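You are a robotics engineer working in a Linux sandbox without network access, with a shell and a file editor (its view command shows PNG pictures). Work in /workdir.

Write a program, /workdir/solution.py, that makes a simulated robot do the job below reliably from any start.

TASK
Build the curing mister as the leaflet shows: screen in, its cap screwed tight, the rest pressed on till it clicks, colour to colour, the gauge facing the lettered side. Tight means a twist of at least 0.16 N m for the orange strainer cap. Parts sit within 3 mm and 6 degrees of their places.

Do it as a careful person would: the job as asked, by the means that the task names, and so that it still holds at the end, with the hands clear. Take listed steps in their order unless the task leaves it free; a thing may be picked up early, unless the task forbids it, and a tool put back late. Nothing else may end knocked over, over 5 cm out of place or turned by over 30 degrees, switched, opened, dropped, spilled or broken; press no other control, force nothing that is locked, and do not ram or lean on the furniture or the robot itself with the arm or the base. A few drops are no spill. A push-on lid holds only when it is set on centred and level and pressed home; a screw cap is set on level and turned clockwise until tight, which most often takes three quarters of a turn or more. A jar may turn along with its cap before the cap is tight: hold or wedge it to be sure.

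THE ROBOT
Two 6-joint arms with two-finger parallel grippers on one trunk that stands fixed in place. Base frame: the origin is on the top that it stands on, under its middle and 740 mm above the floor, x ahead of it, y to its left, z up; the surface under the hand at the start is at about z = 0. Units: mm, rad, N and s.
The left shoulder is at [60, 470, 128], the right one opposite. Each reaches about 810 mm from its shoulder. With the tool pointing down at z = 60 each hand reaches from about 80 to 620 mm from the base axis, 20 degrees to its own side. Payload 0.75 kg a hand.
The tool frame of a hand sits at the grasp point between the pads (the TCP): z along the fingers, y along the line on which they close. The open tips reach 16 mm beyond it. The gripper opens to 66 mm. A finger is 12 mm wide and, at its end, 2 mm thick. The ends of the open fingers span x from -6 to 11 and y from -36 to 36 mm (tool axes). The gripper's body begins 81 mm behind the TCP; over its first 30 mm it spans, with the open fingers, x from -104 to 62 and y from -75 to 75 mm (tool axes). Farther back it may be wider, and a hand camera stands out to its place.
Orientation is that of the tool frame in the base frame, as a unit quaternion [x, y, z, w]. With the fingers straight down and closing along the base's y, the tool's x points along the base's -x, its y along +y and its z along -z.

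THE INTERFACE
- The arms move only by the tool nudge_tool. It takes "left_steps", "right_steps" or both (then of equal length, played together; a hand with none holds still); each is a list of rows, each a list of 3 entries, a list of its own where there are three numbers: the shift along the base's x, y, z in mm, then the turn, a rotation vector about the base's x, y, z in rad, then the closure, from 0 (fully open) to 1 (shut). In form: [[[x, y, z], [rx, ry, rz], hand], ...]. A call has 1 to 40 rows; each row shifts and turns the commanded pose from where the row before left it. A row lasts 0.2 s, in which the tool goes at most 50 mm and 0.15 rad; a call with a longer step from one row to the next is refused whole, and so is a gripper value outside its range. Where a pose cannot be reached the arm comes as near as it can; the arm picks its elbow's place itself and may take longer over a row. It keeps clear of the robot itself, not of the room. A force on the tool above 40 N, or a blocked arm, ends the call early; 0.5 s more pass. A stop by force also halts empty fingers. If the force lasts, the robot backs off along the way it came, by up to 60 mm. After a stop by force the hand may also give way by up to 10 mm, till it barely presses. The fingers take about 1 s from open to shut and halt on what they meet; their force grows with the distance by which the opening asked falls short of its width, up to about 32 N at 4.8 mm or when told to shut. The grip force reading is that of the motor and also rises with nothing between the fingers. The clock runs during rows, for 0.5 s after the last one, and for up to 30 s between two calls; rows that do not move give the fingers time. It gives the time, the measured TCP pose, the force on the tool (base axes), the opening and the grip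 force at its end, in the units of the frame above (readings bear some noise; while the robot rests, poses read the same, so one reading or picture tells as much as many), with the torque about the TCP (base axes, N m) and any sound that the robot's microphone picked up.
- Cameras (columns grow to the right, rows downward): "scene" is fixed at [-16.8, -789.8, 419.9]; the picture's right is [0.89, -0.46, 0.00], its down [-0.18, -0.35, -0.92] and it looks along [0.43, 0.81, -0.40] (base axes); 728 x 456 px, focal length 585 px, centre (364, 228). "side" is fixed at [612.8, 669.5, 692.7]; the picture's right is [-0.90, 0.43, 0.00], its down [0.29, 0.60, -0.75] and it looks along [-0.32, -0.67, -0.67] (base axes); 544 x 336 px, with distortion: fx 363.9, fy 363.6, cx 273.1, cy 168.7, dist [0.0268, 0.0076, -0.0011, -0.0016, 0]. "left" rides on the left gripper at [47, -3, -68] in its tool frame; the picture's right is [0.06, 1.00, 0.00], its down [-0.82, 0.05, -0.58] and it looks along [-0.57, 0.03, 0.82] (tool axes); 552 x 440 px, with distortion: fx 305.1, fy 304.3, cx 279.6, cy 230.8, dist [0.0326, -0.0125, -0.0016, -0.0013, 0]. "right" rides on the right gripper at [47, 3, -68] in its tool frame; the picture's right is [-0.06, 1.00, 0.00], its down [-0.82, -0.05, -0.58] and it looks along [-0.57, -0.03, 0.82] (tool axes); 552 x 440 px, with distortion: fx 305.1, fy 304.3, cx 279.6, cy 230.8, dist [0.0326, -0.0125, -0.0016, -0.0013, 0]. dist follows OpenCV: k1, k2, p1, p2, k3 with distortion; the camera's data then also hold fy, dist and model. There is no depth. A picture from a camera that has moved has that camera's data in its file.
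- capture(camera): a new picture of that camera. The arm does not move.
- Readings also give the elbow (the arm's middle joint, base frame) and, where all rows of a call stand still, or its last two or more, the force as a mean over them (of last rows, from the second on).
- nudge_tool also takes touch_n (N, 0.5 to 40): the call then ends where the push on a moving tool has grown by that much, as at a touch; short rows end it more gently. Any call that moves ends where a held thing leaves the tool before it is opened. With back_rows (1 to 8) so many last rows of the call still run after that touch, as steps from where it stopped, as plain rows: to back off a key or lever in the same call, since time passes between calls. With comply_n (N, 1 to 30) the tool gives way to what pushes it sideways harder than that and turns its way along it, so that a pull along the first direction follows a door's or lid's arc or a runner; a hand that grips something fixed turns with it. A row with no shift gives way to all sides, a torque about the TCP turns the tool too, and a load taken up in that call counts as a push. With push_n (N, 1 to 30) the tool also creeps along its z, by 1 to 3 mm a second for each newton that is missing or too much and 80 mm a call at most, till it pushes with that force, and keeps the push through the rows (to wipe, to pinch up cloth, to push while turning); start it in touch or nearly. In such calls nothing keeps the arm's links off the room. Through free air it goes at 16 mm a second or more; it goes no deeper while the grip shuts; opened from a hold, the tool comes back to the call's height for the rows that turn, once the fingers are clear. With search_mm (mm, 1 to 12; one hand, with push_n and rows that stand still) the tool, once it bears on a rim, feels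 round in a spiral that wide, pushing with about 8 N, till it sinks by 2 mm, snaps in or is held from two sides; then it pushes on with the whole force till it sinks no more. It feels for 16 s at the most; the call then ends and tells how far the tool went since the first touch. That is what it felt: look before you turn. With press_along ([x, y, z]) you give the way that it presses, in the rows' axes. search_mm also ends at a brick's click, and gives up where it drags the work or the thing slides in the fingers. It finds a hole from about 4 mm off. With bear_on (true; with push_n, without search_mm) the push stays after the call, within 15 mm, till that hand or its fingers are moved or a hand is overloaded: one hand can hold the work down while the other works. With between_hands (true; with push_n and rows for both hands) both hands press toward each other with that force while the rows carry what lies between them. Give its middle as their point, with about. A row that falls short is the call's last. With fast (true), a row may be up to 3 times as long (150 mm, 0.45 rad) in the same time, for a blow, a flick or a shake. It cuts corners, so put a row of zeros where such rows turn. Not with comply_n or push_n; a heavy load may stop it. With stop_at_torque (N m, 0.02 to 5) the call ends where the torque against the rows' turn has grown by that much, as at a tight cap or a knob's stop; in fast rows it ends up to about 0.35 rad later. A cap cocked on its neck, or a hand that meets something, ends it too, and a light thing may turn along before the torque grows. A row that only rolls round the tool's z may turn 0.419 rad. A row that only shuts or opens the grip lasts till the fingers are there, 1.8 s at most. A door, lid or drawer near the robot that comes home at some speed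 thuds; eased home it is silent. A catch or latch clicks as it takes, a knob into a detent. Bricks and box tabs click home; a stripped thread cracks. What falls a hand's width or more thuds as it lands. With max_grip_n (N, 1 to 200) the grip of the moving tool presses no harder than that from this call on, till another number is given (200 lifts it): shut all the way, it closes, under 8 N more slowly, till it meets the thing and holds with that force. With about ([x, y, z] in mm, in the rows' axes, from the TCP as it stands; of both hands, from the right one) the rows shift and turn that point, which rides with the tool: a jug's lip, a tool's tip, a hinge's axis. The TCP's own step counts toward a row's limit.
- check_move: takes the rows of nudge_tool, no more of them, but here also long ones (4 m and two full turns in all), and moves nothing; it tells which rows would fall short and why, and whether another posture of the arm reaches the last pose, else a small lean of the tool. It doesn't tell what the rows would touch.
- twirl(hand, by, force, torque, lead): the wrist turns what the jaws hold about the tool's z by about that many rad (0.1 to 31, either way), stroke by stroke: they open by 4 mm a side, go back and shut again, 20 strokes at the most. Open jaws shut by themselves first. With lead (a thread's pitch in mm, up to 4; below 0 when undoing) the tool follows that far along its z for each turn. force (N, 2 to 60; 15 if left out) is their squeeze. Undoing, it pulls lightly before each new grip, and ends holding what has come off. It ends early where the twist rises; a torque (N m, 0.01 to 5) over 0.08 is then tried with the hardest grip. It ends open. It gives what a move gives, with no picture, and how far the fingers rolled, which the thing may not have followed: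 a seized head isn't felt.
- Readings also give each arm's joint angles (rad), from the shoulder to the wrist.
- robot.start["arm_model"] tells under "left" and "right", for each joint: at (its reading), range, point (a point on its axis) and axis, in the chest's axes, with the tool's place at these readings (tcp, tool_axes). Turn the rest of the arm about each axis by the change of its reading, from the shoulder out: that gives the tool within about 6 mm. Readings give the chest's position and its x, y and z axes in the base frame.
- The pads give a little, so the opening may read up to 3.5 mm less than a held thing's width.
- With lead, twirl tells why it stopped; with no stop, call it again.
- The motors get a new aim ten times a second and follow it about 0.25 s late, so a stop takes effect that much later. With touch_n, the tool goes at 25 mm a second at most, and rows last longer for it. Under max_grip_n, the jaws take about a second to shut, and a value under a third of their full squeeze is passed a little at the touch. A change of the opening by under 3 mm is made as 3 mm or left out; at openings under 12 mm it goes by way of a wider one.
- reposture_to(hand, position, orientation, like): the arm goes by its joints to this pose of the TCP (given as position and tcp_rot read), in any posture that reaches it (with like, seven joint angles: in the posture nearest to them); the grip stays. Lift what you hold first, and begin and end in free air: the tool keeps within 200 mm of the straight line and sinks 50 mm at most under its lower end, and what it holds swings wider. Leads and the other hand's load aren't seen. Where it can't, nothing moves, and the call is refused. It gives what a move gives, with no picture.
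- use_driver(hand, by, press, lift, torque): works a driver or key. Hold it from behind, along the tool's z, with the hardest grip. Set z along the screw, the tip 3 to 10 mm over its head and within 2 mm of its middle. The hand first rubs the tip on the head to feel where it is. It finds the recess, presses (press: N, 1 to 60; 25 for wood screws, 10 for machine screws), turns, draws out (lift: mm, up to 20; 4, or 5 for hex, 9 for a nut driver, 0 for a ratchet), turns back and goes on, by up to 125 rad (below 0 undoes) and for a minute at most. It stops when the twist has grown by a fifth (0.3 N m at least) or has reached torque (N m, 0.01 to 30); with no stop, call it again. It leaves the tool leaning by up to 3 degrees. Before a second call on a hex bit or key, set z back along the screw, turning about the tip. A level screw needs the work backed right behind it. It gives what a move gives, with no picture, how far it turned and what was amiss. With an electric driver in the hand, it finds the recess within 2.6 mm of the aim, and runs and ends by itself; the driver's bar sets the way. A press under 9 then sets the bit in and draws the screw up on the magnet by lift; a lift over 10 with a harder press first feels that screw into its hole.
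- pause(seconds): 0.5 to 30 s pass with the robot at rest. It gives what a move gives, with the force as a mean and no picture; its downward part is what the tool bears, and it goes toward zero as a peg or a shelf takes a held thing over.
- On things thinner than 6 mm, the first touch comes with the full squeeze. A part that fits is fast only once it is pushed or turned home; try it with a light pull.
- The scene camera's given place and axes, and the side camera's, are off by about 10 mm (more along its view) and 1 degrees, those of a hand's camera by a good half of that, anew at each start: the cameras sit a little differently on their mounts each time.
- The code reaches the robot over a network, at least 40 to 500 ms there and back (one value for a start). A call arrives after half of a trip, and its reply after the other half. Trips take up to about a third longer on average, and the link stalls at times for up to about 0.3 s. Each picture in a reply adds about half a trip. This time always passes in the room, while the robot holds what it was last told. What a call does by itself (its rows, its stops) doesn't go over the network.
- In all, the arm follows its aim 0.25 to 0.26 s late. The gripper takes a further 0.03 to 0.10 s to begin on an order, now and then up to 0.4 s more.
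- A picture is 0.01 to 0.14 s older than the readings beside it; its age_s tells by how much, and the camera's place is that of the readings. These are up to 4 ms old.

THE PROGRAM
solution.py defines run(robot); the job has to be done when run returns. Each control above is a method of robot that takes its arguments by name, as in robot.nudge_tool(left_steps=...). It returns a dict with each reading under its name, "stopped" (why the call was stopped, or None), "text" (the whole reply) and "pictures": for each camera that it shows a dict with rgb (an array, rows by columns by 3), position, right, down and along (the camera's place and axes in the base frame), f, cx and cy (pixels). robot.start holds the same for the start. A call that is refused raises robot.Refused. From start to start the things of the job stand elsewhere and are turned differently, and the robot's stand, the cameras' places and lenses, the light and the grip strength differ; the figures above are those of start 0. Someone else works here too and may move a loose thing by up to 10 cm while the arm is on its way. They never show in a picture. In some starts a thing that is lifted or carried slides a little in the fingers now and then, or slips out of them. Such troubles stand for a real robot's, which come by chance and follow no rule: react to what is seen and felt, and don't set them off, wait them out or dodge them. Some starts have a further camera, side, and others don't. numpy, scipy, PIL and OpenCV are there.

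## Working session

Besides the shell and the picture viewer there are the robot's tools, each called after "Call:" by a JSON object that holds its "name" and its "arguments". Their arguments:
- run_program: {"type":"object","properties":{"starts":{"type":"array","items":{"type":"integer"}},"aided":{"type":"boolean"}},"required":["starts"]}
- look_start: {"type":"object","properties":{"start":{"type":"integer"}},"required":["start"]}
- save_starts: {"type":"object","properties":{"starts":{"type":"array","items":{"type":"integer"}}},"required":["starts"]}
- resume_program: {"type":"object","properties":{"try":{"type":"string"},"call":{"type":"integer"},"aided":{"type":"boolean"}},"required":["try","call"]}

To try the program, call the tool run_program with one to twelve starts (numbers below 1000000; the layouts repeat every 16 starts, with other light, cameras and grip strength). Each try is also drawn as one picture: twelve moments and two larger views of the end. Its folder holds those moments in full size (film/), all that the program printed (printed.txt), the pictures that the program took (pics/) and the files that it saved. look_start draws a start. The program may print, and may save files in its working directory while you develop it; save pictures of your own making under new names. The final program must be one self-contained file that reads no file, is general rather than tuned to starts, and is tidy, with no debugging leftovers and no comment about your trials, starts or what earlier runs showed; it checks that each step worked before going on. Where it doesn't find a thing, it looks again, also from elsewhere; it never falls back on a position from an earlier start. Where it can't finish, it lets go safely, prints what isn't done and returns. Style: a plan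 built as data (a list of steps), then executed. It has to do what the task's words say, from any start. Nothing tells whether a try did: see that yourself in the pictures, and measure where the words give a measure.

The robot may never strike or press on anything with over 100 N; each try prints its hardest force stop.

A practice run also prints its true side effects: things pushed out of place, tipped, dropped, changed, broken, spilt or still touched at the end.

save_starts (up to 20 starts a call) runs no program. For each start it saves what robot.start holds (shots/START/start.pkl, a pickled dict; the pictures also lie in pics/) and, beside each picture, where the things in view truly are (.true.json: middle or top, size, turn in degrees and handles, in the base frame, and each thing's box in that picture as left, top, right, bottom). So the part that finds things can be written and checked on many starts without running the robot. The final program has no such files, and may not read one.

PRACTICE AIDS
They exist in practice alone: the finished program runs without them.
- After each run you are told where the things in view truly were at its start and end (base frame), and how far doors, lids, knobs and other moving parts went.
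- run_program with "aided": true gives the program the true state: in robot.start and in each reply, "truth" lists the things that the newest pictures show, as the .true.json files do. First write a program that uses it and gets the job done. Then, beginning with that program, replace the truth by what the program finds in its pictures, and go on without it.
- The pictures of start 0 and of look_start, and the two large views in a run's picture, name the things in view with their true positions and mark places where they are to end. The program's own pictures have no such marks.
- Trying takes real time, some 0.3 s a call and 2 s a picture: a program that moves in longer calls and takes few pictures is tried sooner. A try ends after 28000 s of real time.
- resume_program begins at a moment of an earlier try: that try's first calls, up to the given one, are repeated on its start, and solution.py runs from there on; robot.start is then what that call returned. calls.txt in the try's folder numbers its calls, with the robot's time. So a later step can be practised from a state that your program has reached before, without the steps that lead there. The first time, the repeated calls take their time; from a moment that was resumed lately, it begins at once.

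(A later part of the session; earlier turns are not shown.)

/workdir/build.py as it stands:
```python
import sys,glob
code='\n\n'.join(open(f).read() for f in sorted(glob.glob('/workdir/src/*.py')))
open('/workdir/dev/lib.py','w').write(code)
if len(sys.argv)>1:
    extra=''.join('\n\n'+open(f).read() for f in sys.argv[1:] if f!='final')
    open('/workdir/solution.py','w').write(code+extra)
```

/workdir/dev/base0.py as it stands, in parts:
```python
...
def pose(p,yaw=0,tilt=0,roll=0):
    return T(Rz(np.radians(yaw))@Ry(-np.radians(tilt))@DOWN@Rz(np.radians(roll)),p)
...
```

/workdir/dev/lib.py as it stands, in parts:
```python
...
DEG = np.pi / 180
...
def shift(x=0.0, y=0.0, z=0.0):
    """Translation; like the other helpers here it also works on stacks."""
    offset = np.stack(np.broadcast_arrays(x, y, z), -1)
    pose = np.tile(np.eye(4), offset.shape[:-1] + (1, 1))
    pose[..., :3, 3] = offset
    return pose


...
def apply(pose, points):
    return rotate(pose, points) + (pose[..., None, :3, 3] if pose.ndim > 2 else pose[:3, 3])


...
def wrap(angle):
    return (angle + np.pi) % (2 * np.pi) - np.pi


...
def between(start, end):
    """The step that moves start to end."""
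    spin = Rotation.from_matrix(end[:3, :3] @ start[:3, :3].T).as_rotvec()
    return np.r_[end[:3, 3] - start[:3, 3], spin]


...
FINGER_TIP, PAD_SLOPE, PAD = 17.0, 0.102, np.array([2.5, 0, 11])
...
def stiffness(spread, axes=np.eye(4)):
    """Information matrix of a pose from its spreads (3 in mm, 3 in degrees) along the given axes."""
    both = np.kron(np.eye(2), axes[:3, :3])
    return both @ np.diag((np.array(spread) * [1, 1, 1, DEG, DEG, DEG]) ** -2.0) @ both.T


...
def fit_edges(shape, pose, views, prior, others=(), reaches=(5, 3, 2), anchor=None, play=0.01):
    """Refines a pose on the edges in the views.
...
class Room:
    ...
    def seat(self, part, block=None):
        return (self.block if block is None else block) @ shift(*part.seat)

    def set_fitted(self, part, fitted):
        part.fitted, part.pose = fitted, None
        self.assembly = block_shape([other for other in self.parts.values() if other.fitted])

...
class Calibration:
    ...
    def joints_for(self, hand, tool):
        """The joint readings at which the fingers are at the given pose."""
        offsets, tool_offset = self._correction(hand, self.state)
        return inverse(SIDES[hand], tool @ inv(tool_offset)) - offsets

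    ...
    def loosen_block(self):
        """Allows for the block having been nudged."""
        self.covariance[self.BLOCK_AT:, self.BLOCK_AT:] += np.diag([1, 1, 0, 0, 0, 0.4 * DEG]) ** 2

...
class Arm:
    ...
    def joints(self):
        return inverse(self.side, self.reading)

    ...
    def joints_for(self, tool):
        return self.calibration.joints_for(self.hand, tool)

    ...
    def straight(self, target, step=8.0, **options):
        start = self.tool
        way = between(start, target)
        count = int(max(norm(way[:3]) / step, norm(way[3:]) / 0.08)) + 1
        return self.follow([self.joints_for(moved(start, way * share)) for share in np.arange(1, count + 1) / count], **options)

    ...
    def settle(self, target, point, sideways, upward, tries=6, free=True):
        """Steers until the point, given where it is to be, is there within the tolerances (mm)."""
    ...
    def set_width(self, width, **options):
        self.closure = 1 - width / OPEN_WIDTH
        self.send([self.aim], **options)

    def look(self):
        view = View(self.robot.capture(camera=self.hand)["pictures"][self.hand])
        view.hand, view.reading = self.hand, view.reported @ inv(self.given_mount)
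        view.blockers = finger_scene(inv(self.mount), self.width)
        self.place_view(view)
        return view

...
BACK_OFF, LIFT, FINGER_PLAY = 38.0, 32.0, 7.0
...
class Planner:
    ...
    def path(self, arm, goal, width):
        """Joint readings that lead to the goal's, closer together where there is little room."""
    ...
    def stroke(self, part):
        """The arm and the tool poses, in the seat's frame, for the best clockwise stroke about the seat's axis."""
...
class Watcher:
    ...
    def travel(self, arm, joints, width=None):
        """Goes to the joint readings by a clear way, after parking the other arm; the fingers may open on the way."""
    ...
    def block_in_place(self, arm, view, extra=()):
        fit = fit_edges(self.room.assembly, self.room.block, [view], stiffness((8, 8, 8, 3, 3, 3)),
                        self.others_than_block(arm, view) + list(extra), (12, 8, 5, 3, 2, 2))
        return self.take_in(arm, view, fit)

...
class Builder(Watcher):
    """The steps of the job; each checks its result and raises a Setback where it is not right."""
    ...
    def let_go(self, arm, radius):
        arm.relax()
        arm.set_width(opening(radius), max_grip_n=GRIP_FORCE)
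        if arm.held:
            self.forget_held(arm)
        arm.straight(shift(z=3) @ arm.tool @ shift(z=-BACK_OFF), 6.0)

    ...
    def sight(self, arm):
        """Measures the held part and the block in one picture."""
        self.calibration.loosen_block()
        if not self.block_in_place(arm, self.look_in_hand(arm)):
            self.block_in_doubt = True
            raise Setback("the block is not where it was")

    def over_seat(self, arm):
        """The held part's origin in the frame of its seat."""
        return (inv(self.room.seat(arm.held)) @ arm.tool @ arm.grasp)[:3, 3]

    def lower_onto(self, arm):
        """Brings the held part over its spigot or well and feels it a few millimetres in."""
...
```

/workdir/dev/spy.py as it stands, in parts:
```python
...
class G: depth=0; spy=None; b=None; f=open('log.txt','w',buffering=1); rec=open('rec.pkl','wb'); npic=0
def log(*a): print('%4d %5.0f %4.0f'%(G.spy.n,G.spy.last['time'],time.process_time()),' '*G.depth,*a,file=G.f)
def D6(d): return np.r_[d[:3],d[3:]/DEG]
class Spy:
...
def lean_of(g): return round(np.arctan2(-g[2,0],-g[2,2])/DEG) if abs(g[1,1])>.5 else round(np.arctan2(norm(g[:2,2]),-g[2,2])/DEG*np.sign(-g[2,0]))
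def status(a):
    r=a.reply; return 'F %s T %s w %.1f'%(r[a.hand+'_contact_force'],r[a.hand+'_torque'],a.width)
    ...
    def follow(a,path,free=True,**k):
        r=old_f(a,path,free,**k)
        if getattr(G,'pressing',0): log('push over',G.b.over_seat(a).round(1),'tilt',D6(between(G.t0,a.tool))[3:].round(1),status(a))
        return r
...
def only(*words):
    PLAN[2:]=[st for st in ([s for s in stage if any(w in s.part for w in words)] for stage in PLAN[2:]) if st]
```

View /workdir/runs/016_start13/film.png

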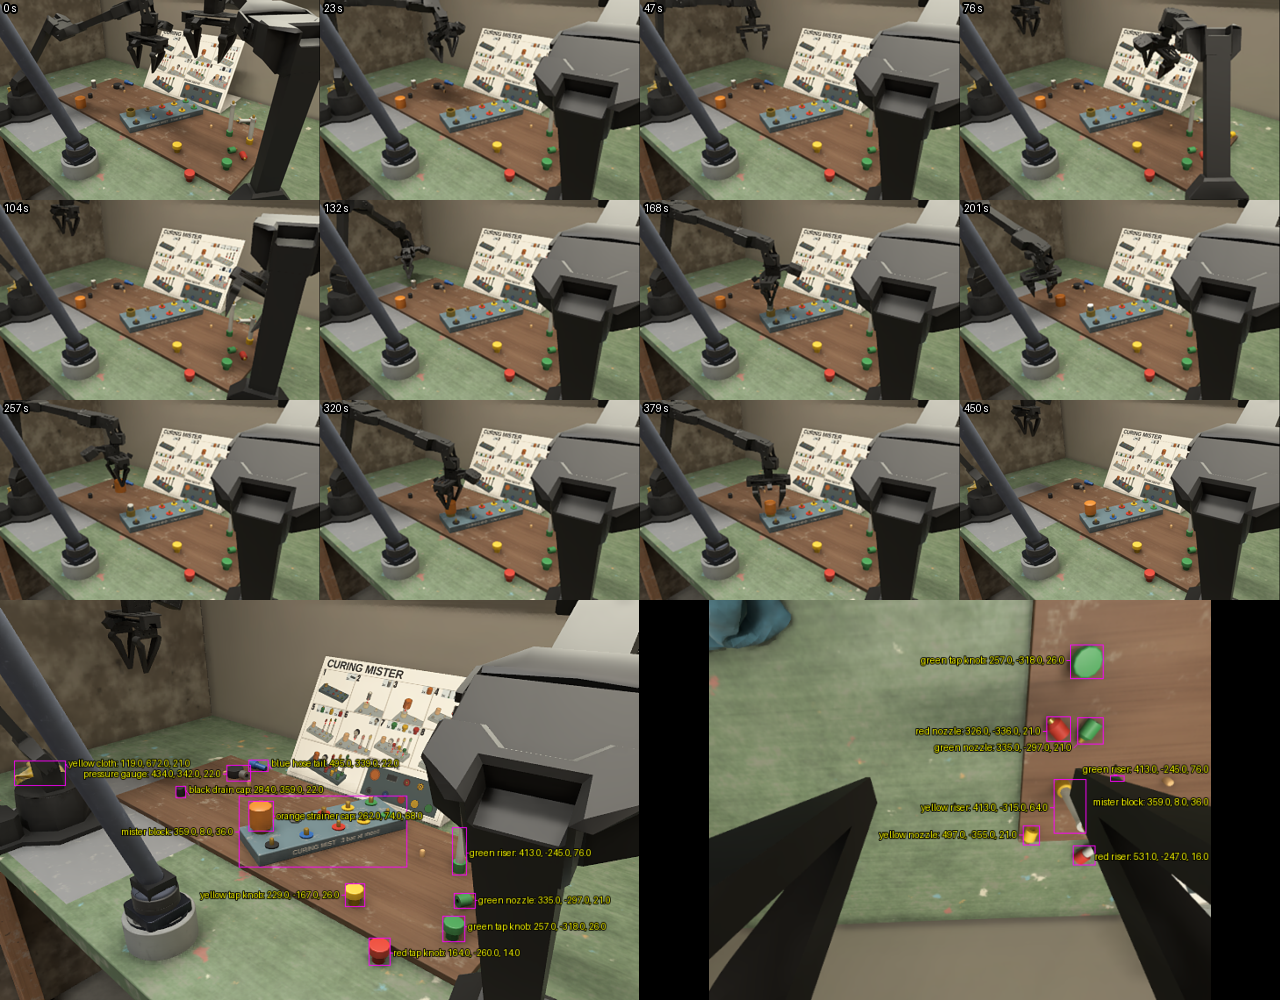

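```bash
cd /workdir; cat > dev/exp9.py <<'E'
def set_on(self,arm):
    try: self.lower_onto(arm)
    except Setback: pass
    self.sight(arm); log('over',self.over_seat(arm),G.spy.truth['strainer cap'])
def cap_truth():
    t=G.spy.truth['strainer cap']; b=G.spy.truth['mister block']
    return 'cap',t['centre'],t['yaw'],t['tilt'],'blk',b['centre'][:2],b['yaw']
def cap_height(self,arm,part):
    v=arm.look(); room=self.room; self.calibration.loosen_block(); self.block_in_place(arm,v,[(part.shape,part.pose)])
    f=max((fit_edges(part.shape,room.seat(part)@shift(z=z),[v],stiffness((1,1,6,3,3,10)),[(room.assembly,room.block)],(12,9,6,4,3,2)) for z in (0,6,12)),key=lambda f:f.support)
    part.pose=f.pose; log('cap #%d'%v.n,D6(between(room.seat(part),f.pose)),'%.2f'%f.support,*cap_truth()); return f.pose[2,3]-room.seat(part)[2,3]
def tighten(self,part):
    room=self.room; room.set_fitted(part,False); part.pose=room.seat(part)@shift(z=8); h=cap_height(self,self.active,part)
    arm,tools=self.planner.stroke(part); lean=lean_of(tools[0]); log('stroke',arm.hand,len(tools)*5,'lean',lean); total=0; grip=10; stuck=0
    if lean==0: tools=tools@shift(PAD[0])
    while total<2200 and stuck<8:
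        T=room.seat(part)@shift(z=h)@tools
        self.travel(arm,arm.joints_for(T[0]@shift(z=-BACK_OFF)),60); h=cap_height(self,arm,part); T=room.seat(part)@shift(z=h)@tools
        arm.straight(T[0]); arm.settle(T[0],apply(T[0],PAD),1.0,1.5,4); arm.set_width(0,max_grip_n=grip); log('closed',status(arm),arm.reply[arm.hand+'_grip_force'])
        off=shift(*(apply(arm.tool,PAD)-apply(T[0],PAD))); q0=arm.joints; yaw=G.spy.truth['strainer cap']['yaw']
        step=12 if total<600 else 4
        for i in range(1,len(T),step):
            if lean==0: path=[q0+[0,0,0,0,0,(arm.joints_for(t)-arm.joints_for(T[0]))[5]] for t in T[i:i+step]]; path=[np.r_[arm.joints[:5],q[5]] for q in path]
            else: path=[arm.joints_for(off@t) for t in T[i:i+step]]
            arm.follow(path,free=False); total+=5*len(path); r=arm.reply; Tq=np.array(r[arm.hand+'_torque']); arm.look()
            new=G.spy.truth['strainer cap']['yaw']; d=wrap((yaw-new)*DEG)/DEG; yaw=new
            log('turned',total,'d %.0f/%d'%(d,5*len(path)),'lag %.2f'%((arm.aim-arm.joints)[5]/DEG),status(arm),*cap_truth())
            if total>300 and len(path)>2 and d<0.4*5*len(path):
                stuck+=1
                if stuck%2==0: grip+=7; arm.set_width(0,max_grip_n=grip); log('grip',grip,arm.reply[arm.hand+'_grip_force'])
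                if stuck>=8: break
        self.let_go(arm,23); h=cap_height(self,arm,part)
    room.set_fitted(part,True)
Builder.set_on=set_on; Builder.tighten=tighten
def choose(spy): only('screen','strainer')
E
python3 build.py dev/spy.py dev/exp9.py; cd /tmp && python3 -c "import sys; sys.path.insert(0,'/workdir'); import solution"
```

```text
(no output)
```

Call:
{"name": "run_program", "arguments": {"starts": [7,2,4], "aided": true}}

```text
start 7: the program ran to its end; ended at 488 s after 284 calls; force stops 0; side effects: none; picture: runs/017_start7/film.png
truly, at the start (base frame, mm): mister block middle [342.0, 100.0, 36.0], turned -16.0 degrees; strainer screen middle [245.0, 224.0, 33.0], turned 36.0 degrees; red riser middle [346.0, -317.0, 22.0], turned 149.0 degrees; red nozzle middle [333.0, -229.0, 22.0], turned 146.0 degrees; red tap knob middle [216.0, -244.0, 26.0], turned 158.0 degrees; yellow riser middle [416.0, -313.0, 64.0], turned -90.0 degrees; yellow nozzle middle [495.0, -191.0, 22.0], turned 169.0 degrees; yellow tap knob middle [252.0, -81.0, 26.0], turned 10.0 degrees; green riser middle [415.0, -243.0, 76.0], turned -90.0 degrees; green nozzle middle [488.0, -313.0, 22.0], turned -138.0 degrees; green tap knob middle [292.0, -365.0, 26.0], turned -107.0 degrees; pressure gauge middle [500.0, 296.0, 22.0], turned -109.0 degrees; blue hose tail middle [514.0, 375.0, 22.0], turned -105.0 degrees; black drain cap middle [282.0, 308.0, 22.0], turned -40.0 degrees; orange strainer cap middle [289.0, 418.0, 33.0], turned 76.0 degrees; mister ware board middle [355.0, 52.0, 12.0], turned -90.0 degrees
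truly, at the end (base frame, mm): mister block middle [352.0, 71.0, 36.0], turned -10.0 degrees; strainer screen middle [243.0, 115.0, 58.0], turned -35.0 degrees; red riser middle [345.0, -319.0, 22.0], turned -131.0 degrees; red nozzle middle [332.0, -227.0, 21.0], turned 121.0 degrees; red tap knob middle [216.0, -243.0, 26.0], turned 158.0 degrees; yellow riser middle [415.0, -313.0, 64.0], turned -90.0 degrees; yellow nozzle middle [493.0, -191.0, 22.0], turned 172.0 degrees; yellow tap knob middle [252.0, -80.0, 26.0], turned 10.0 degrees; green riser middle [415.0, -243.0, 76.0], turned -90.0 degrees; green nozzle middle [487.0, -314.0, 22.0], turned -135.0 degrees; green tap knob middle [292.0, -365.0, 26.0], turned -107.0 degrees; pressure gauge middle [500.0, 297.0, 22.0], turned -109.0 degrees; blue hose tail middle [513.0, 376.0, 22.0], turned -161.0 degrees; black drain cap middle [282.0, 308.0, 22.0], turned -40.0 degrees; orange strainer cap middle [243.0, 115.0, 66.0], turned -90.0 degrees; yellow cloth middle [119.0, 672.0, 21.0], its own corners [[70.0, 698.0, 1.0], [133.0, 585.0, 3.0], [111.0, 724.0, 53.0], [172.0, 772.0, 1.0]], 18% lying open

start 2: the program ran to its end; ended at 689 s after 377 calls; force stops 2, the hardest at 40 N; side effects: none; picture: runs/017_start2/film.png
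truly, at the start (base frame, mm): mister block middle [371.0, 68.0, 36.0], turned -179.0 degrees; strainer screen middle [326.0, 397.0, 33.0], turned -166.0 degrees; red riser middle [472.0, -230.0, 22.0], turned 123.0 degrees; red nozzle middle [495.0, -305.0, 22.0], turned -1.0 degrees; red tap knob middle [252.0, -413.0, 14.0], turned -100.0 degrees; yellow riser middle [413.0, -315.0, 64.0], turned -90.0 degrees; yellow nozzle middle [395.0, -181.0, 22.0], turned -87.0 degrees; yellow tap knob middle [174.0, -223.0, 14.0], turned -34.0 degrees; green riser middle [413.0, -245.0, 76.0], turned -90.0 degrees; green nozzle middle [378.0, -365.0, 22.0], turned -104.0 degrees; green tap knob middle [275.0, -282.0, 26.0], turned 25.0 degrees; pressure gauge middle [436.0, 377.0, 22.0], turned 60.0 degrees; blue hose tail middle [499.0, 372.0, 22.0], turned -72.0 degrees; black drain cap middle [267.0, 312.0, 22.0], turned -117.0 degrees; orange strainer cap middle [192.0, 323.0, 33.0], turned 110.0 degrees; mister ware board middle [353.0, 50.0, 12.0], turned -90.0 degrees
truly, at the end (base frame, mm): mister block middle [383.0, 72.0, 36.0], turned -178.0 degrees; strainer screen middle [498.0, 51.0, 58.0], turned -54.0 degrees; red riser middle [471.0, -230.0, 22.0], turned -157.0 degrees; red nozzle middle [495.0, -303.0, 21.0], turned 88.0 degrees; red tap knob middle [252.0, -413.0, 14.0], turned -100.0 degrees; yellow riser middle [413.0, -315.0, 64.0], turned -90.0 degrees; yellow nozzle middle [395.0, -182.0, 22.0], turned -97.0 degrees; yellow tap knob middle [174.0, -223.0, 14.0], turned -34.0 degrees; green riser middle [413.0, -245.0, 76.0], turned -90.0 degrees; green nozzle middle [378.0, -366.0, 22.0], turned -110.0 degrees; green tap knob middle [275.0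, -282.0, 26.0], turned 25.0 degrees; pressure gauge middle [436.0, 377.0, 22.0], turned 60.0 degrees; blue hose tail middle [497.0, 372.0, 22.0], turned -128.0 degrees; black drain cap middle [267.0, 312.0, 22.0], turned -117.0 degrees; orange strainer cap middle [499.0, 51.0, 66.0], turned -141.0 degrees; yellow cloth middle [119.0, 672.0, 21.0], its own corners [[70.0, 698.0, 1.0], [133.0, 585.0, 3.0], [111.0, 724.0, 53.0], [172.0, 772.0, 1.0]], 18% lying open

start 4: the program ran to its end; ended at 825 s after 344 calls; force stops 0; side effects: none; picture: runs/017_start4/film.png
truly, at the start (base frame, mm): mister block middle [376.0, 28.0, 36.0], turned 89.0 degrees; strainer screen middle [156.0, 221.0, 11.0], turned -88.0 degrees; red riser middle [380.0, -358.0, 22.0], turned -84.0 degrees; red nozzle middle [552.0, -239.0, 10.0], turned 71.0 degrees; red tap knob middle [249.0, -260.0, 26.0], turned -150.0 degrees; yellow riser middle [413.0, -315.0, 64.0], turned -90.0 degrees; yellow nozzle middle [469.0, -447.0, 10.0], turned -95.0 degrees; yellow tap knob middle [244.0, -118.0, 26.0], turned -162.0 degrees; green riser middle [413.0, -245.0, 76.0], turned -90.0 degrees; green nozzle middle [360.0, -210.0, 21.0], turned -115.0 degrees; green tap knob middle [314.0, -291.0, 26.0], turned -58.0 degrees; pressure gauge middle [443.0, 363.0, 22.0], turned 124.0 degrees; blue hose tail middle [363.0, 320.0, 22.0], turned -138.0 degrees; black drain cap middle [233.0, 263.0, 22.0], turned -2.0 degrees; orange strainer cap middle [245.0, 421.0, 33.0], turned 82.0 degrees; mister ware board middle [353.0, 50.0, 12.0], turned -90.0 degrees
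truly, at the end (base frame, mm): mister block middle [376.0, 28.0, 36.0], turned 89.0 degrees; strainer screen middle [156.0, 221.0, 11.0], turned -88.0 degrees; red riser middle [380.0, -358.0, 22.0], turned -84.0 degrees; red nozzle middle [552.0, -239.0, 10.0], turned 71.0 degrees; red tap knob middle [249.0, -260.0, 26.0], turned -150.0 degrees; yellow riser middle [413.0, -315.0, 64.0], turned -90.0 degrees; yellow nozzle middle [469.0, -447.0, 10.0], turned -95.0 degrees; yellow tap knob middle [244.0, -118.0, 26.0], turned -162.0 degrees; green riser middle [413.0, -245.0, 76.0], turned -90.0 degrees; green nozzle middle [360.0, -210.0, 21.0], turned -115.0 degrees; green tap knob middle [314.0, -291.0, 26.0], turned -58.0 degrees; pressure gauge middle [443.0, 363.0, 22.0], turned 124.0 degrees; blue hose tail middle [363.0, 320.0, 22.0], turned -138.0 degrees; black drain cap middle [233.0, 263.0, 22.0], turned -2.0 degrees; orange strainer cap middle [245.0, 421.0, 33.0], turned 82.0 degrees; yellow cloth middle [119.0, 672.0, 21.0], its own corners [[70.0, 698.0, 1.0], [133.0, 585.0, 3.0], [111.0, 724.0, 53.0], [172.0, 772.0, 1.0]], 18% lying open
not done: screen: it is not to be found
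not done: strainer cap: the screen has to come first
```

```bash
cd /workdir; sed -n '/drop_in screen/,$p' runs/017_start7/log.txt | cut -c1-200 | grep -v "take_in\|settle>"
```

```text
  59   113   17  drop_in screen
  59   113   17   inspect screen
  64   140   17    locate> #28 screen 0.77 err [ 7.4 -1.3 -1.6] tilt 0/0
  64   140   18   route> left lean 0 r 11 cost 0.6 spot None
  64   140   18   pick screen
  68   152   18    judge #29 0.84 moved [ 3.7  1.9 -0.8  0.6 -0.1  5. ] err [11.   0.4 -2.4] tilt 0/0
  73   159   18    find_in_hand> #30 sup 0.92 n 119 change [ 0.7 -0.1 -0.4 -0.2 -0.2  0. ] y -0.1 w 20.8 err [11.  -0.2 -1.7] tilt 0/0
  73   159   18   lower_onto 
  75   163   18    find_in_hand> #31 sup 0.90 n 118 change [ 0.3  0.1 -0.7 -0.1  0.   0. ] y 0.0 w 20.8 err [ 9.2 -3.  -0.4] tilt 0/1
  77   166   18    find_in_hand> #32 sup 0.89 n 118 change [-0.  -0.1  0.2  0.1  0.  -0. ] y -0.1 w 20.8 err [ 8.4 -1.6 -1.4] tilt 0/1
  84   177   18    wiggle_to> over [-0.6  0.1 12.6] entry 20.0 F [1.2, -2.9, 5.0] T [0.39, 0.24, 0.01] w 20.8
  85   179   18   let_go F [-0.4, -1.1, 5.9] T [0.4, 0.19, 0.01] w 20.8
  90   184   19   sits_right> False err [ 8.6 -1.3  2.4] tilt 0/0
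  90   184   19  drop_in> DONE screen
  90   184   19  screw_on strainer cap
  90   184   19   inspect strainer cap
  95   195   19    locate> #35 strainer cap 0.76 err [ 9.1  0.8 -2.7] tilt 0/0
  95   195   19   route> left lean 12 r 21 cost 0.3 spot None
  95   195   19   pick strainer cap
  98   203   20    judge #36 0.61 moved [ 0.4  1.4  0.4 -0.1  0.2 -1.1] err [ 9.6  2.2 -2.3] tilt 0/0
 103   210   20    find_in_hand> #37 sup 0.86 n 236 change [ 0.9  0.  -1.2  0.4 -1.5 -0.1] y 0.0 w 39.7 err [10.8  1.5 -0.7] tilt 2/1
 103   210   20   lower_onto 
 106   221   20    find_in_hand> #38 sup 0.83 n 232 change [ 0.1  0.2  0.1 -0.4  0.2  0.1] y 0.2 w 39.7 err [ 7.1 -0.8  0.1] tilt 0/1
 109   224   20    find_in_hand> #39 sup 0.86 n 231 change [-0.  -0.1  0.   0.2  0.1 -0. ] y 0.1 w 39.7 err [ 6.8 -0.9 -0.9] tilt 0/1
 111   230   20    wiggle_to> over [ 1.7 -2.3 14. ] entry 16.0 F [3.4, -5.5, 16.7] T [0.62, 0.07, 0.05] w 39.7
 112   235   20    wiggle_to> over [ 3.4 -3.6 13.8] entry 16.0 F [0.3, -3.2, 16.1] T [0.33, -0.13, -0.05] w 39.7
 114   236   20    find_in_hand> #40 sup 0.88 n 218 change [ 1.2  0.2 -0.6 -0.5  2.4  0.1] y 0.4 w 39.7 err [ 6.3 -0.1 -1. ] tilt 2/4
 121   248   20    wiggle_to> over [ 0.8 -0.1  8.9] entry 16.0 F [2.4, -5.4, 5.2] T [0.24, 0.17, 0.0] w 39.7
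 122   248   21   find_in_hand> #41 sup 0.83 n 218 change [ 0.1  0.  -0.1 -0.   0.2  0. ] y 0.4 w 39.7 err [ 6.3 -0.4 -0.4] tilt 0/1
 122   248   21   over [0.45 0.07 8.95] {'name': 'orange strainer cap', 'centre': [238.0, 155.0, 74.0], 'size': [42.0, 42.0, 42.0], 'yaw': -96.0, 'tilt': 1, 'foot_top_z': [53.0, 96.0]}
 122   248   21   let_go F [2.4, -5.4, 5.2] T [0.24, 0.17, 0.0] w 39.7
 127   254   21   cap #42 [ 0.54 -0.62  5.91 -0.5  -0.31  2.06] 0.99 cap [238.0, 155.0, 72.0] -96.0 0 blk [342.0, 100.0] -16.0
 127   254   21   stroke left 185 lean 0
 130   258   21   cap #43 [ 0.52  0.02  6.61  0.01 -0.8  -3.47] 0.95 cap [238.0, 155.0, 72.0] -96.0 0 blk [342.0, 100.0] -16.0
 132   263   21   closed F [-1.5, 2.8, 1.1] T [-0.33, -0.22, 0.02] w 41.3 8.7
 134   266   21   turned 60 d 60/60 lag -0.39 F [-3.7, 3.3, 1.8] T [-0.41, -0.21, 0.07] w 41.3 cap [238.0, 155.0, 72.0] -157.0 0 blk [342.0, 100.0] -16.0
 136   269   22   turned 120 d 60/60 lag -0.23 F [-6.7, 6.4, 0.1] T [-0.51, -0.34, 0.08] w 41.3 cap [238.0, 155.0, 71.0] 143.0 0 blk [341.0, 100.0] -16.0
 138   273   22   turned 180 d 60/60 lag -0.48 F [-2.4, 1.0, 0.6] T [-0.26, -0.07, 0.09] w 41.3 cap [238.0, 155.0, 71.0] 83.0 0 blk [342.0, 100.0] -16.0
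 138   273   22   let_go F [-2.4, 1.0, 0.6] T [-0.26, -0.07, 0.09] w 41.3
 143   279   22   cap #47 [-0.61  0.38  5.39 -0.04  0.81 -2.5 ] 0.92 cap [238.0, 155.0, 71.0] 83.0 0 blk [342.0, 100.0] -16.0
 146   287   22   cap #48 [ 0.19 -0.03  5.26 -0.19 -0.34  2.71] 0.96 cap [238.0, 155.0, 71.0] 83.0 0 blk [342.0, 100.0] -16.0
 150   294   22   closed F [2.5, -3.9, 0.5] T [-0.07, 0.09, 0.04] w 41.3 9.4
 152   297   22   turned 240 d 60/60 lag -0.48 F [2.8, -4.3, -0.9] T [0.0, 0.14, 0.17] w 41.0 cap [238.0, 156.0, 71.0] 23.0 0 blk [342.0, 101.0] -17.0
 154   300   22   turned 300 d 60/60 lag -0.42 F [-1.1, 0.5, -4.0] T [-0.47, -0.25, 0.08] w 41.0 cap [239.0, 157.0, 70.0] -37.0 0 blk [342.0, 101.0] -17.0
 156   304   22   turned 360 d 59/60 lag -0.70 F [-0.7, 0.6, -1.4] T [-0.33, 0.07, 0.14] w 41.3 cap [239.0, 157.0, 70.0] -96.0 0 blk [342.0, 101.0] -17.0
 156   304   22   let_go F [-0.7, 0.6, -1.4] T [-0.33, 0.07, 0.14] w 41.3
 161   310   23   cap #52 [-0.59  0.37  4.44 -0.25  0.68  2.81] 0.93 cap [239.0, 157.0, 70.0] -96.0 0 blk [342.0, 101.0] -17.0
 164   317   23   cap #53 [ 0.38  0.03  4.37 -0.11 -0.7  -3.27] 0.96 cap [239.0, 157.0, 70.0] -96.0 0 blk [342.0, 101.0] -17.0
 166   322   23   closed F [1.2, 0.8, 2.9] T [-0.01, 0.19, 0.01] w 41.3 9.3
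 168   326   23   turned 420 d 59/60 lag -0.30 F [-4.0, 4.0, 0.7] T [-0.4, -0.3, 0.09] w 41.3 cap [239.0, 158.0, 70.0] -156.0 0 blk [342.0, 102.0] -17.0
 170   329   23   turned 480 d 61/60 lag -0.49 F [-3.4, 2.8, 1.8] T [-0.46, -0.32, 0.09] w 41.3 cap [239.0, 159.0, 69.0] 143.0 0 blk [342.0, 102.0] -17.0
 172   332   23   turned 540 d 61/60 lag -0.63 F [-5.2, 3.0, 5.6] T [-0.08, 0.09, 0.11] w 41.0 cap [239.0, 159.0, 69.0] 82.0 0 blk [342.0, 102.0] -17.0
 172   332   23   let_go F [-5.2, 3.0, 5.6] T [-0.08, 0.09, 0.11] w 41.0
 177   338   23   cap #57 [-0.61  0.47  3.4   0.13  0.61  2.65] 0.91 cap [239.0, 159.0, 69.0] 81.0 0 blk [342.0, 102.0] -17.0
 180   346   24   cap #58 [ 0.32 -0.07  3.23 -0.26 -0.5  -3.42] 0.96 cap [239.0, 159.0, 69.0] 81.0 0 blk [342.0, 102.0] -17.0
 183   352   24   closed F [-3.0, 3.0, 0.8] T [-0.4, -0.33, 0.01] w 41.0 8.6
 185   355   24   turned 600 d 60/60 lag -0.67 F [-3.9, 3.3, -0.8] T [-0.43, -0.29, 0.09] w 41.0 cap [239.0, 159.0, 69.0] 20.0 0 blk [342.0, 102.0] -17.0
 187   358   24   turned 660 d 60/60 lag -0.33 F [-3.1, 2.6, -0.3] T [-0.47, -0.32, 0.11] w 40.6 cap [239.0, 160.0, 68.0] -40.0 0 blk [342.0, 102.0] -17.0
 189   362   24   turned 720 d 60/60 lag -0.71 F [-3.1, 3.8, 0.8] T [-0.39, -0.2, 0.08] w 40.6 cap [239.0, 160.0, 68.0] -100.0 0 blk [342.0, 103.0] -17.0
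 189   362   24   let_go F [-3.1, 3.8, 0.8] T [-0.39, -0.2, 0.08] w 40.6
 194   368   24   cap #62 [-0.55  0.32  2.53  0.04  0.62  0.26] 0.91 cap [239.0, 160.0, 68.0] -100.0 0 blk [342.0, 103.0] -17.0
 196   374   24   cap #63 [ 0.23 -0.06  2.3  -0.27 -0.35  1.85] 0.93 cap [239.0, 160.0, 68.0] -100.0 0 blk [342.0, 103.0] -17.0
 200   381   24   closed F [-1.6, 3.6, -0.4] T [-0.42, -0.3, -0.01] w 40.6 8.4
 202   383   24   turned 740 d 19/20 lag -0.70 F [1.0, -2.0, -0.3] T [-0.01, -0.2, 0.06] w 40.6 cap [239.0, 160.0, 68.0] -120.0 0 blk [342.0, 103.0] -17.0
 204   385   24   turned 760 d 21/20 lag -0.15 F [0.3, -0.6, 2.7] T [-0.01, -0.18, 0.03] w 40.6 cap [239.0, 160.0, 68.0] -141.0 0 blk [342.0, 103.0] -17.0
 206   387   24   turned 780 d 20/20 lag -0.31 F [-1.3, 0.3, 0.5] T [-0.14, -0.25, 0.05] w 40.6 cap [239.0, 160.0, 68.0] -161.0 0 blk [342.0, 103.0] -17.0
 208   388   24   turned 800 d 20/20 lag -0.05 F [-1.4, 0.7, -0.5] T [-0.35, -0.42, 0.06] w 40.6 cap [239.0, 160.0, 68.0] 179.0 0 blk [342.0, 103.0] -17.0
 210   390   24   turned 820 d 20/20 lag -0.35 F [-4.4, 4.1, 0.7] T [-0.51, -0.47, 0.05] w 40.6 cap [239.0, 160.0, 67.0] 159.0 0 blk [342.0, 103.0] -17.0
 212   392   24   turned 840 d 19/20 lag -0.47 F [-2.6, 4.7, 0.2] T [-0.59, -0.29, 0.1] w 40.6 cap [239.0, 160.0, 67.0] 140.0 0 blk [342.0, 103.0] -17.0
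 214   394   24   turned 860 d 21/20 lag -0.67 F [-4.2, 7.0, -0.2] T [-0.64, -0.27, 0.12] w 40.6 cap [239.0, 161.0, 67.0] 119.0 0 blk [342.0, 103.0] -17.0
 216   396   25   turned 880 d 20/20 lag -0.34 F [-3.1, 3.2, -0.7] T [-0.26, -0.3, 0.04] w 40.6 cap [239.0, 161.0, 67.0] 99.0 0 blk [342.0, 103.0] -17.0
 218   398   25   turned 900 d 20/20 lag -0.76 F [-0.4, 1.2, 2.1] T [-0.16, 0.07, 0.12] w 40.6 cap [239.0, 161.0, 67.0] 79.0 0 blk [342.0, 103.0] -17.0
 218   398   25   let_go F [-0.4, 1.2, 2.1] T [-0.16, 0.07, 0.12] w 40.6
 223   404   25   cap #73 [-0.54  0.36  1.5  -0.12  0.59  0.19] 0.90 cap [239.0, 161.0, 67.0] 79.0 0 blk [342.0, 103.0] -17.0
 225   410   25   cap #74 [ 0.2   0.03  1.25 -0.28 -0.38  1.52] 0.95 cap [239.0, 161.0, 67.0] 79.0 0 blk [342.0, 103.0] -17.0
 227   415   25   closed F [-2.1, 2.4, 3.6] T [0.01, 0.21, -0.03] w 40.6 8.9
 229   417   25   turned 920 d 20/20 lag -0.13 F [-5.5, 5.3, 0.9] T [-0.22, -0.38, 0.03] w 40.6 cap [239.0, 161.0, 67.0] 59.0 0 blk [342.0, 103.0] -18.0
 231   418   25   turned 940 d 20/20 lag 0.32 F [-5.3, 5.4, 0.3] T [-0.27, -0.4, 0.03] w 40.6 cap [239.0, 161.0, 67.0] 39.0 0 blk [342.0, 103.0] -18.0
 233   420   25   turned 960 d 20/20 lag -0.20 F [-5.1, 5.7, 0.6] T [-0.5, -0.36, 0.12] w 40.6 cap [239.0, 161.0, 67.0] 19.0 0 blk [342.0, 103.0] -18.0
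 235   422   25   turned 980 d 20/20 lag -0.18 F [-4.9, 8.5, -0.3] T [-0.49, -0.36, 0.09] w 40.6 cap [239.0, 161.0, 67.0] -1.0 0 blk [342.0, 104.0] -18.0
 237   424   25   turned 1000 d 20/20 lag -0.16 F [-2.2, 3.3, 2.0] T [-0.04, -0.19, 0.06] w 40.6 cap [239.0, 161.0, 66.0] -21.0 0 blk [342.0, 104.0] -18.0
 239   426   25   turned 1020 d 20/20 lag -0.53 F [-5.4, 6.5, -0.1] T [-0.62, -0.33, 0.11] w 40.6 cap [239.0, 161.0, 66.0] -41.0 0 blk [342.0, 104.0] -18.0
 241   428   25   turned 1040 d 20/20 lag -0.15 F [-1.7, 0.8, 1.3] T [-0.13, 0.04, 0.1] w 40.6 cap [239.0, 161.0, 66.0] -61.0 0 blk [342.0, 104.0] -18.0
 243   430   25   turned 1060 d 20/20 lag -1.18 F [-1.6, 3.6, -0.7] T [-0.24, 0.04, 0.23] w 40.6 cap [239.0, 161.0, 66.0] -81.0 0 blk [342.0, 104.0] -18.0
 245   432   25   turned 1080 d 12/20 lag -1.94 F [0.1, 0.4, 0.0] T [0.18, 0.06, 0.36] w 41.0 cap [239.0, 162.0, 66.0] -93.0 0 blk [341.0, 104.0] -18.0
 245   432   25   let_go F [0.1, 0.4, 0.0] T [0.18, 0.06, 0.36] w 41.0
 250   438   25   cap #84 [-0.58  0.95 -0.12 -0.25  0.04  0.44] 0.91 cap [239.0, 163.0, 66.0] -93.0 0 blk [341.0, 105.0] -18.0
 253   445   26   cap #85 [ 0.23  0.25  0.55  0.15 -0.38 -1.44] 0.94 cap [239.0, 163.0, 66.0] -93.0 0 blk [341.0, 105.0] -18.0
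 258   453   26   closed F [4.6, -7.9, -0.6] T [0.44, 0.1, -0.01] w 41.3 9.5
 260   455   26   turned 1100 d 0/20 lag -0.96 F [2.5, -3.6, 0.9] T [-0.09, 0.03, 0.37] w 40.3 cap [239.0, 163.0, 66.0] -93.0 0 blk [341.0, 105.0] -18.0
 262   457   26   turned 1120 d 5/20 lag -0.70 F [0.8, -3.2, -0.7] T [-0.14, 0.02, 0.38] w 40.6 cap [240.0, 161.0, 66.0] -98.0 0 blk [342.0, 103.0] -18.0
 263   459   26   grip 17 15.8
 265   461   26   turned 1140 d 0/20 lag -0.78 F [-5.6, 7.2, -2.3] T [-0.17, -0.26, 0.34] w 38.7 cap [242.0, 159.0, 66.0] -98.0 0 blk [344.0, 101.0] -18.0
 267   463   26   turned 1160 d -1/20 lag -0.03 F [-2.9, 8.9, -1.0] T [-0.05, 0.18, 0.19] w 34.6 cap [241.0, 152.0, 66.0] -97.0 0 blk [344.0, 96.0] -17.0
 268   464   26   grip 24 19.0
 269   466   26   !! stopped stopped in row 5 (left hand): the held thing left the tool; the commanded pose is now the measured one heard None
 270   466   26   turned 1180 d -3/20 lag 0.00 F [-0.6, 0.9, -0.6] T [0.04, 0.13, -0.02] w 0.0 cap [235.0, 141.0, 66.0] -94.0 0 blk [341.0, 90.0] -14.0
 272   468   26   turned 1200 d 0/20 lag -0.02 F [-0.2, 4.2, -1.5] T [-0.28, -0.1, 0.09] w 0.0 cap [235.0, 140.0, 66.0] -94.0 0 blk [341.0, 90.0] -14.0
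 273   469   26   grip 31 25.3
 275   471   26   turned 1220 d 0/20 lag 0.26 F [-4.1, 10.4, -4.1] T [-0.27, -0.3, -0.01] w 0.0 cap [235.0, 140.0, 66.0] -94.0 0 blk [341.0, 89.0] -14.0
 277   472   26   turned 1240 d 0/20 lag 0.38 F [-5.2, 11.7, -3.0] T [-0.33, -0.27, 0.03] w 0.0 cap [235.0, 140.0, 66.0] -94.0 0 blk [341.0, 89.0] -14.0
 278   474   26   grip 38 26.0
 278   474   26   let_go F [-5.1, 11.8, -1.7] T [-0.34, -0.25, 0.01] w 0.0
 283   480   26   cap #94 [ 1.09 -0.45 -6.23 -4.26  0.35 -0.1 ] 0.10 cap [243.0, 115.0, 66.0] -90.0 0 blk [352.0, 71.0] -10.0
 283   480   26  screw_on> DONE strainer cap
 284   488   26  END
```

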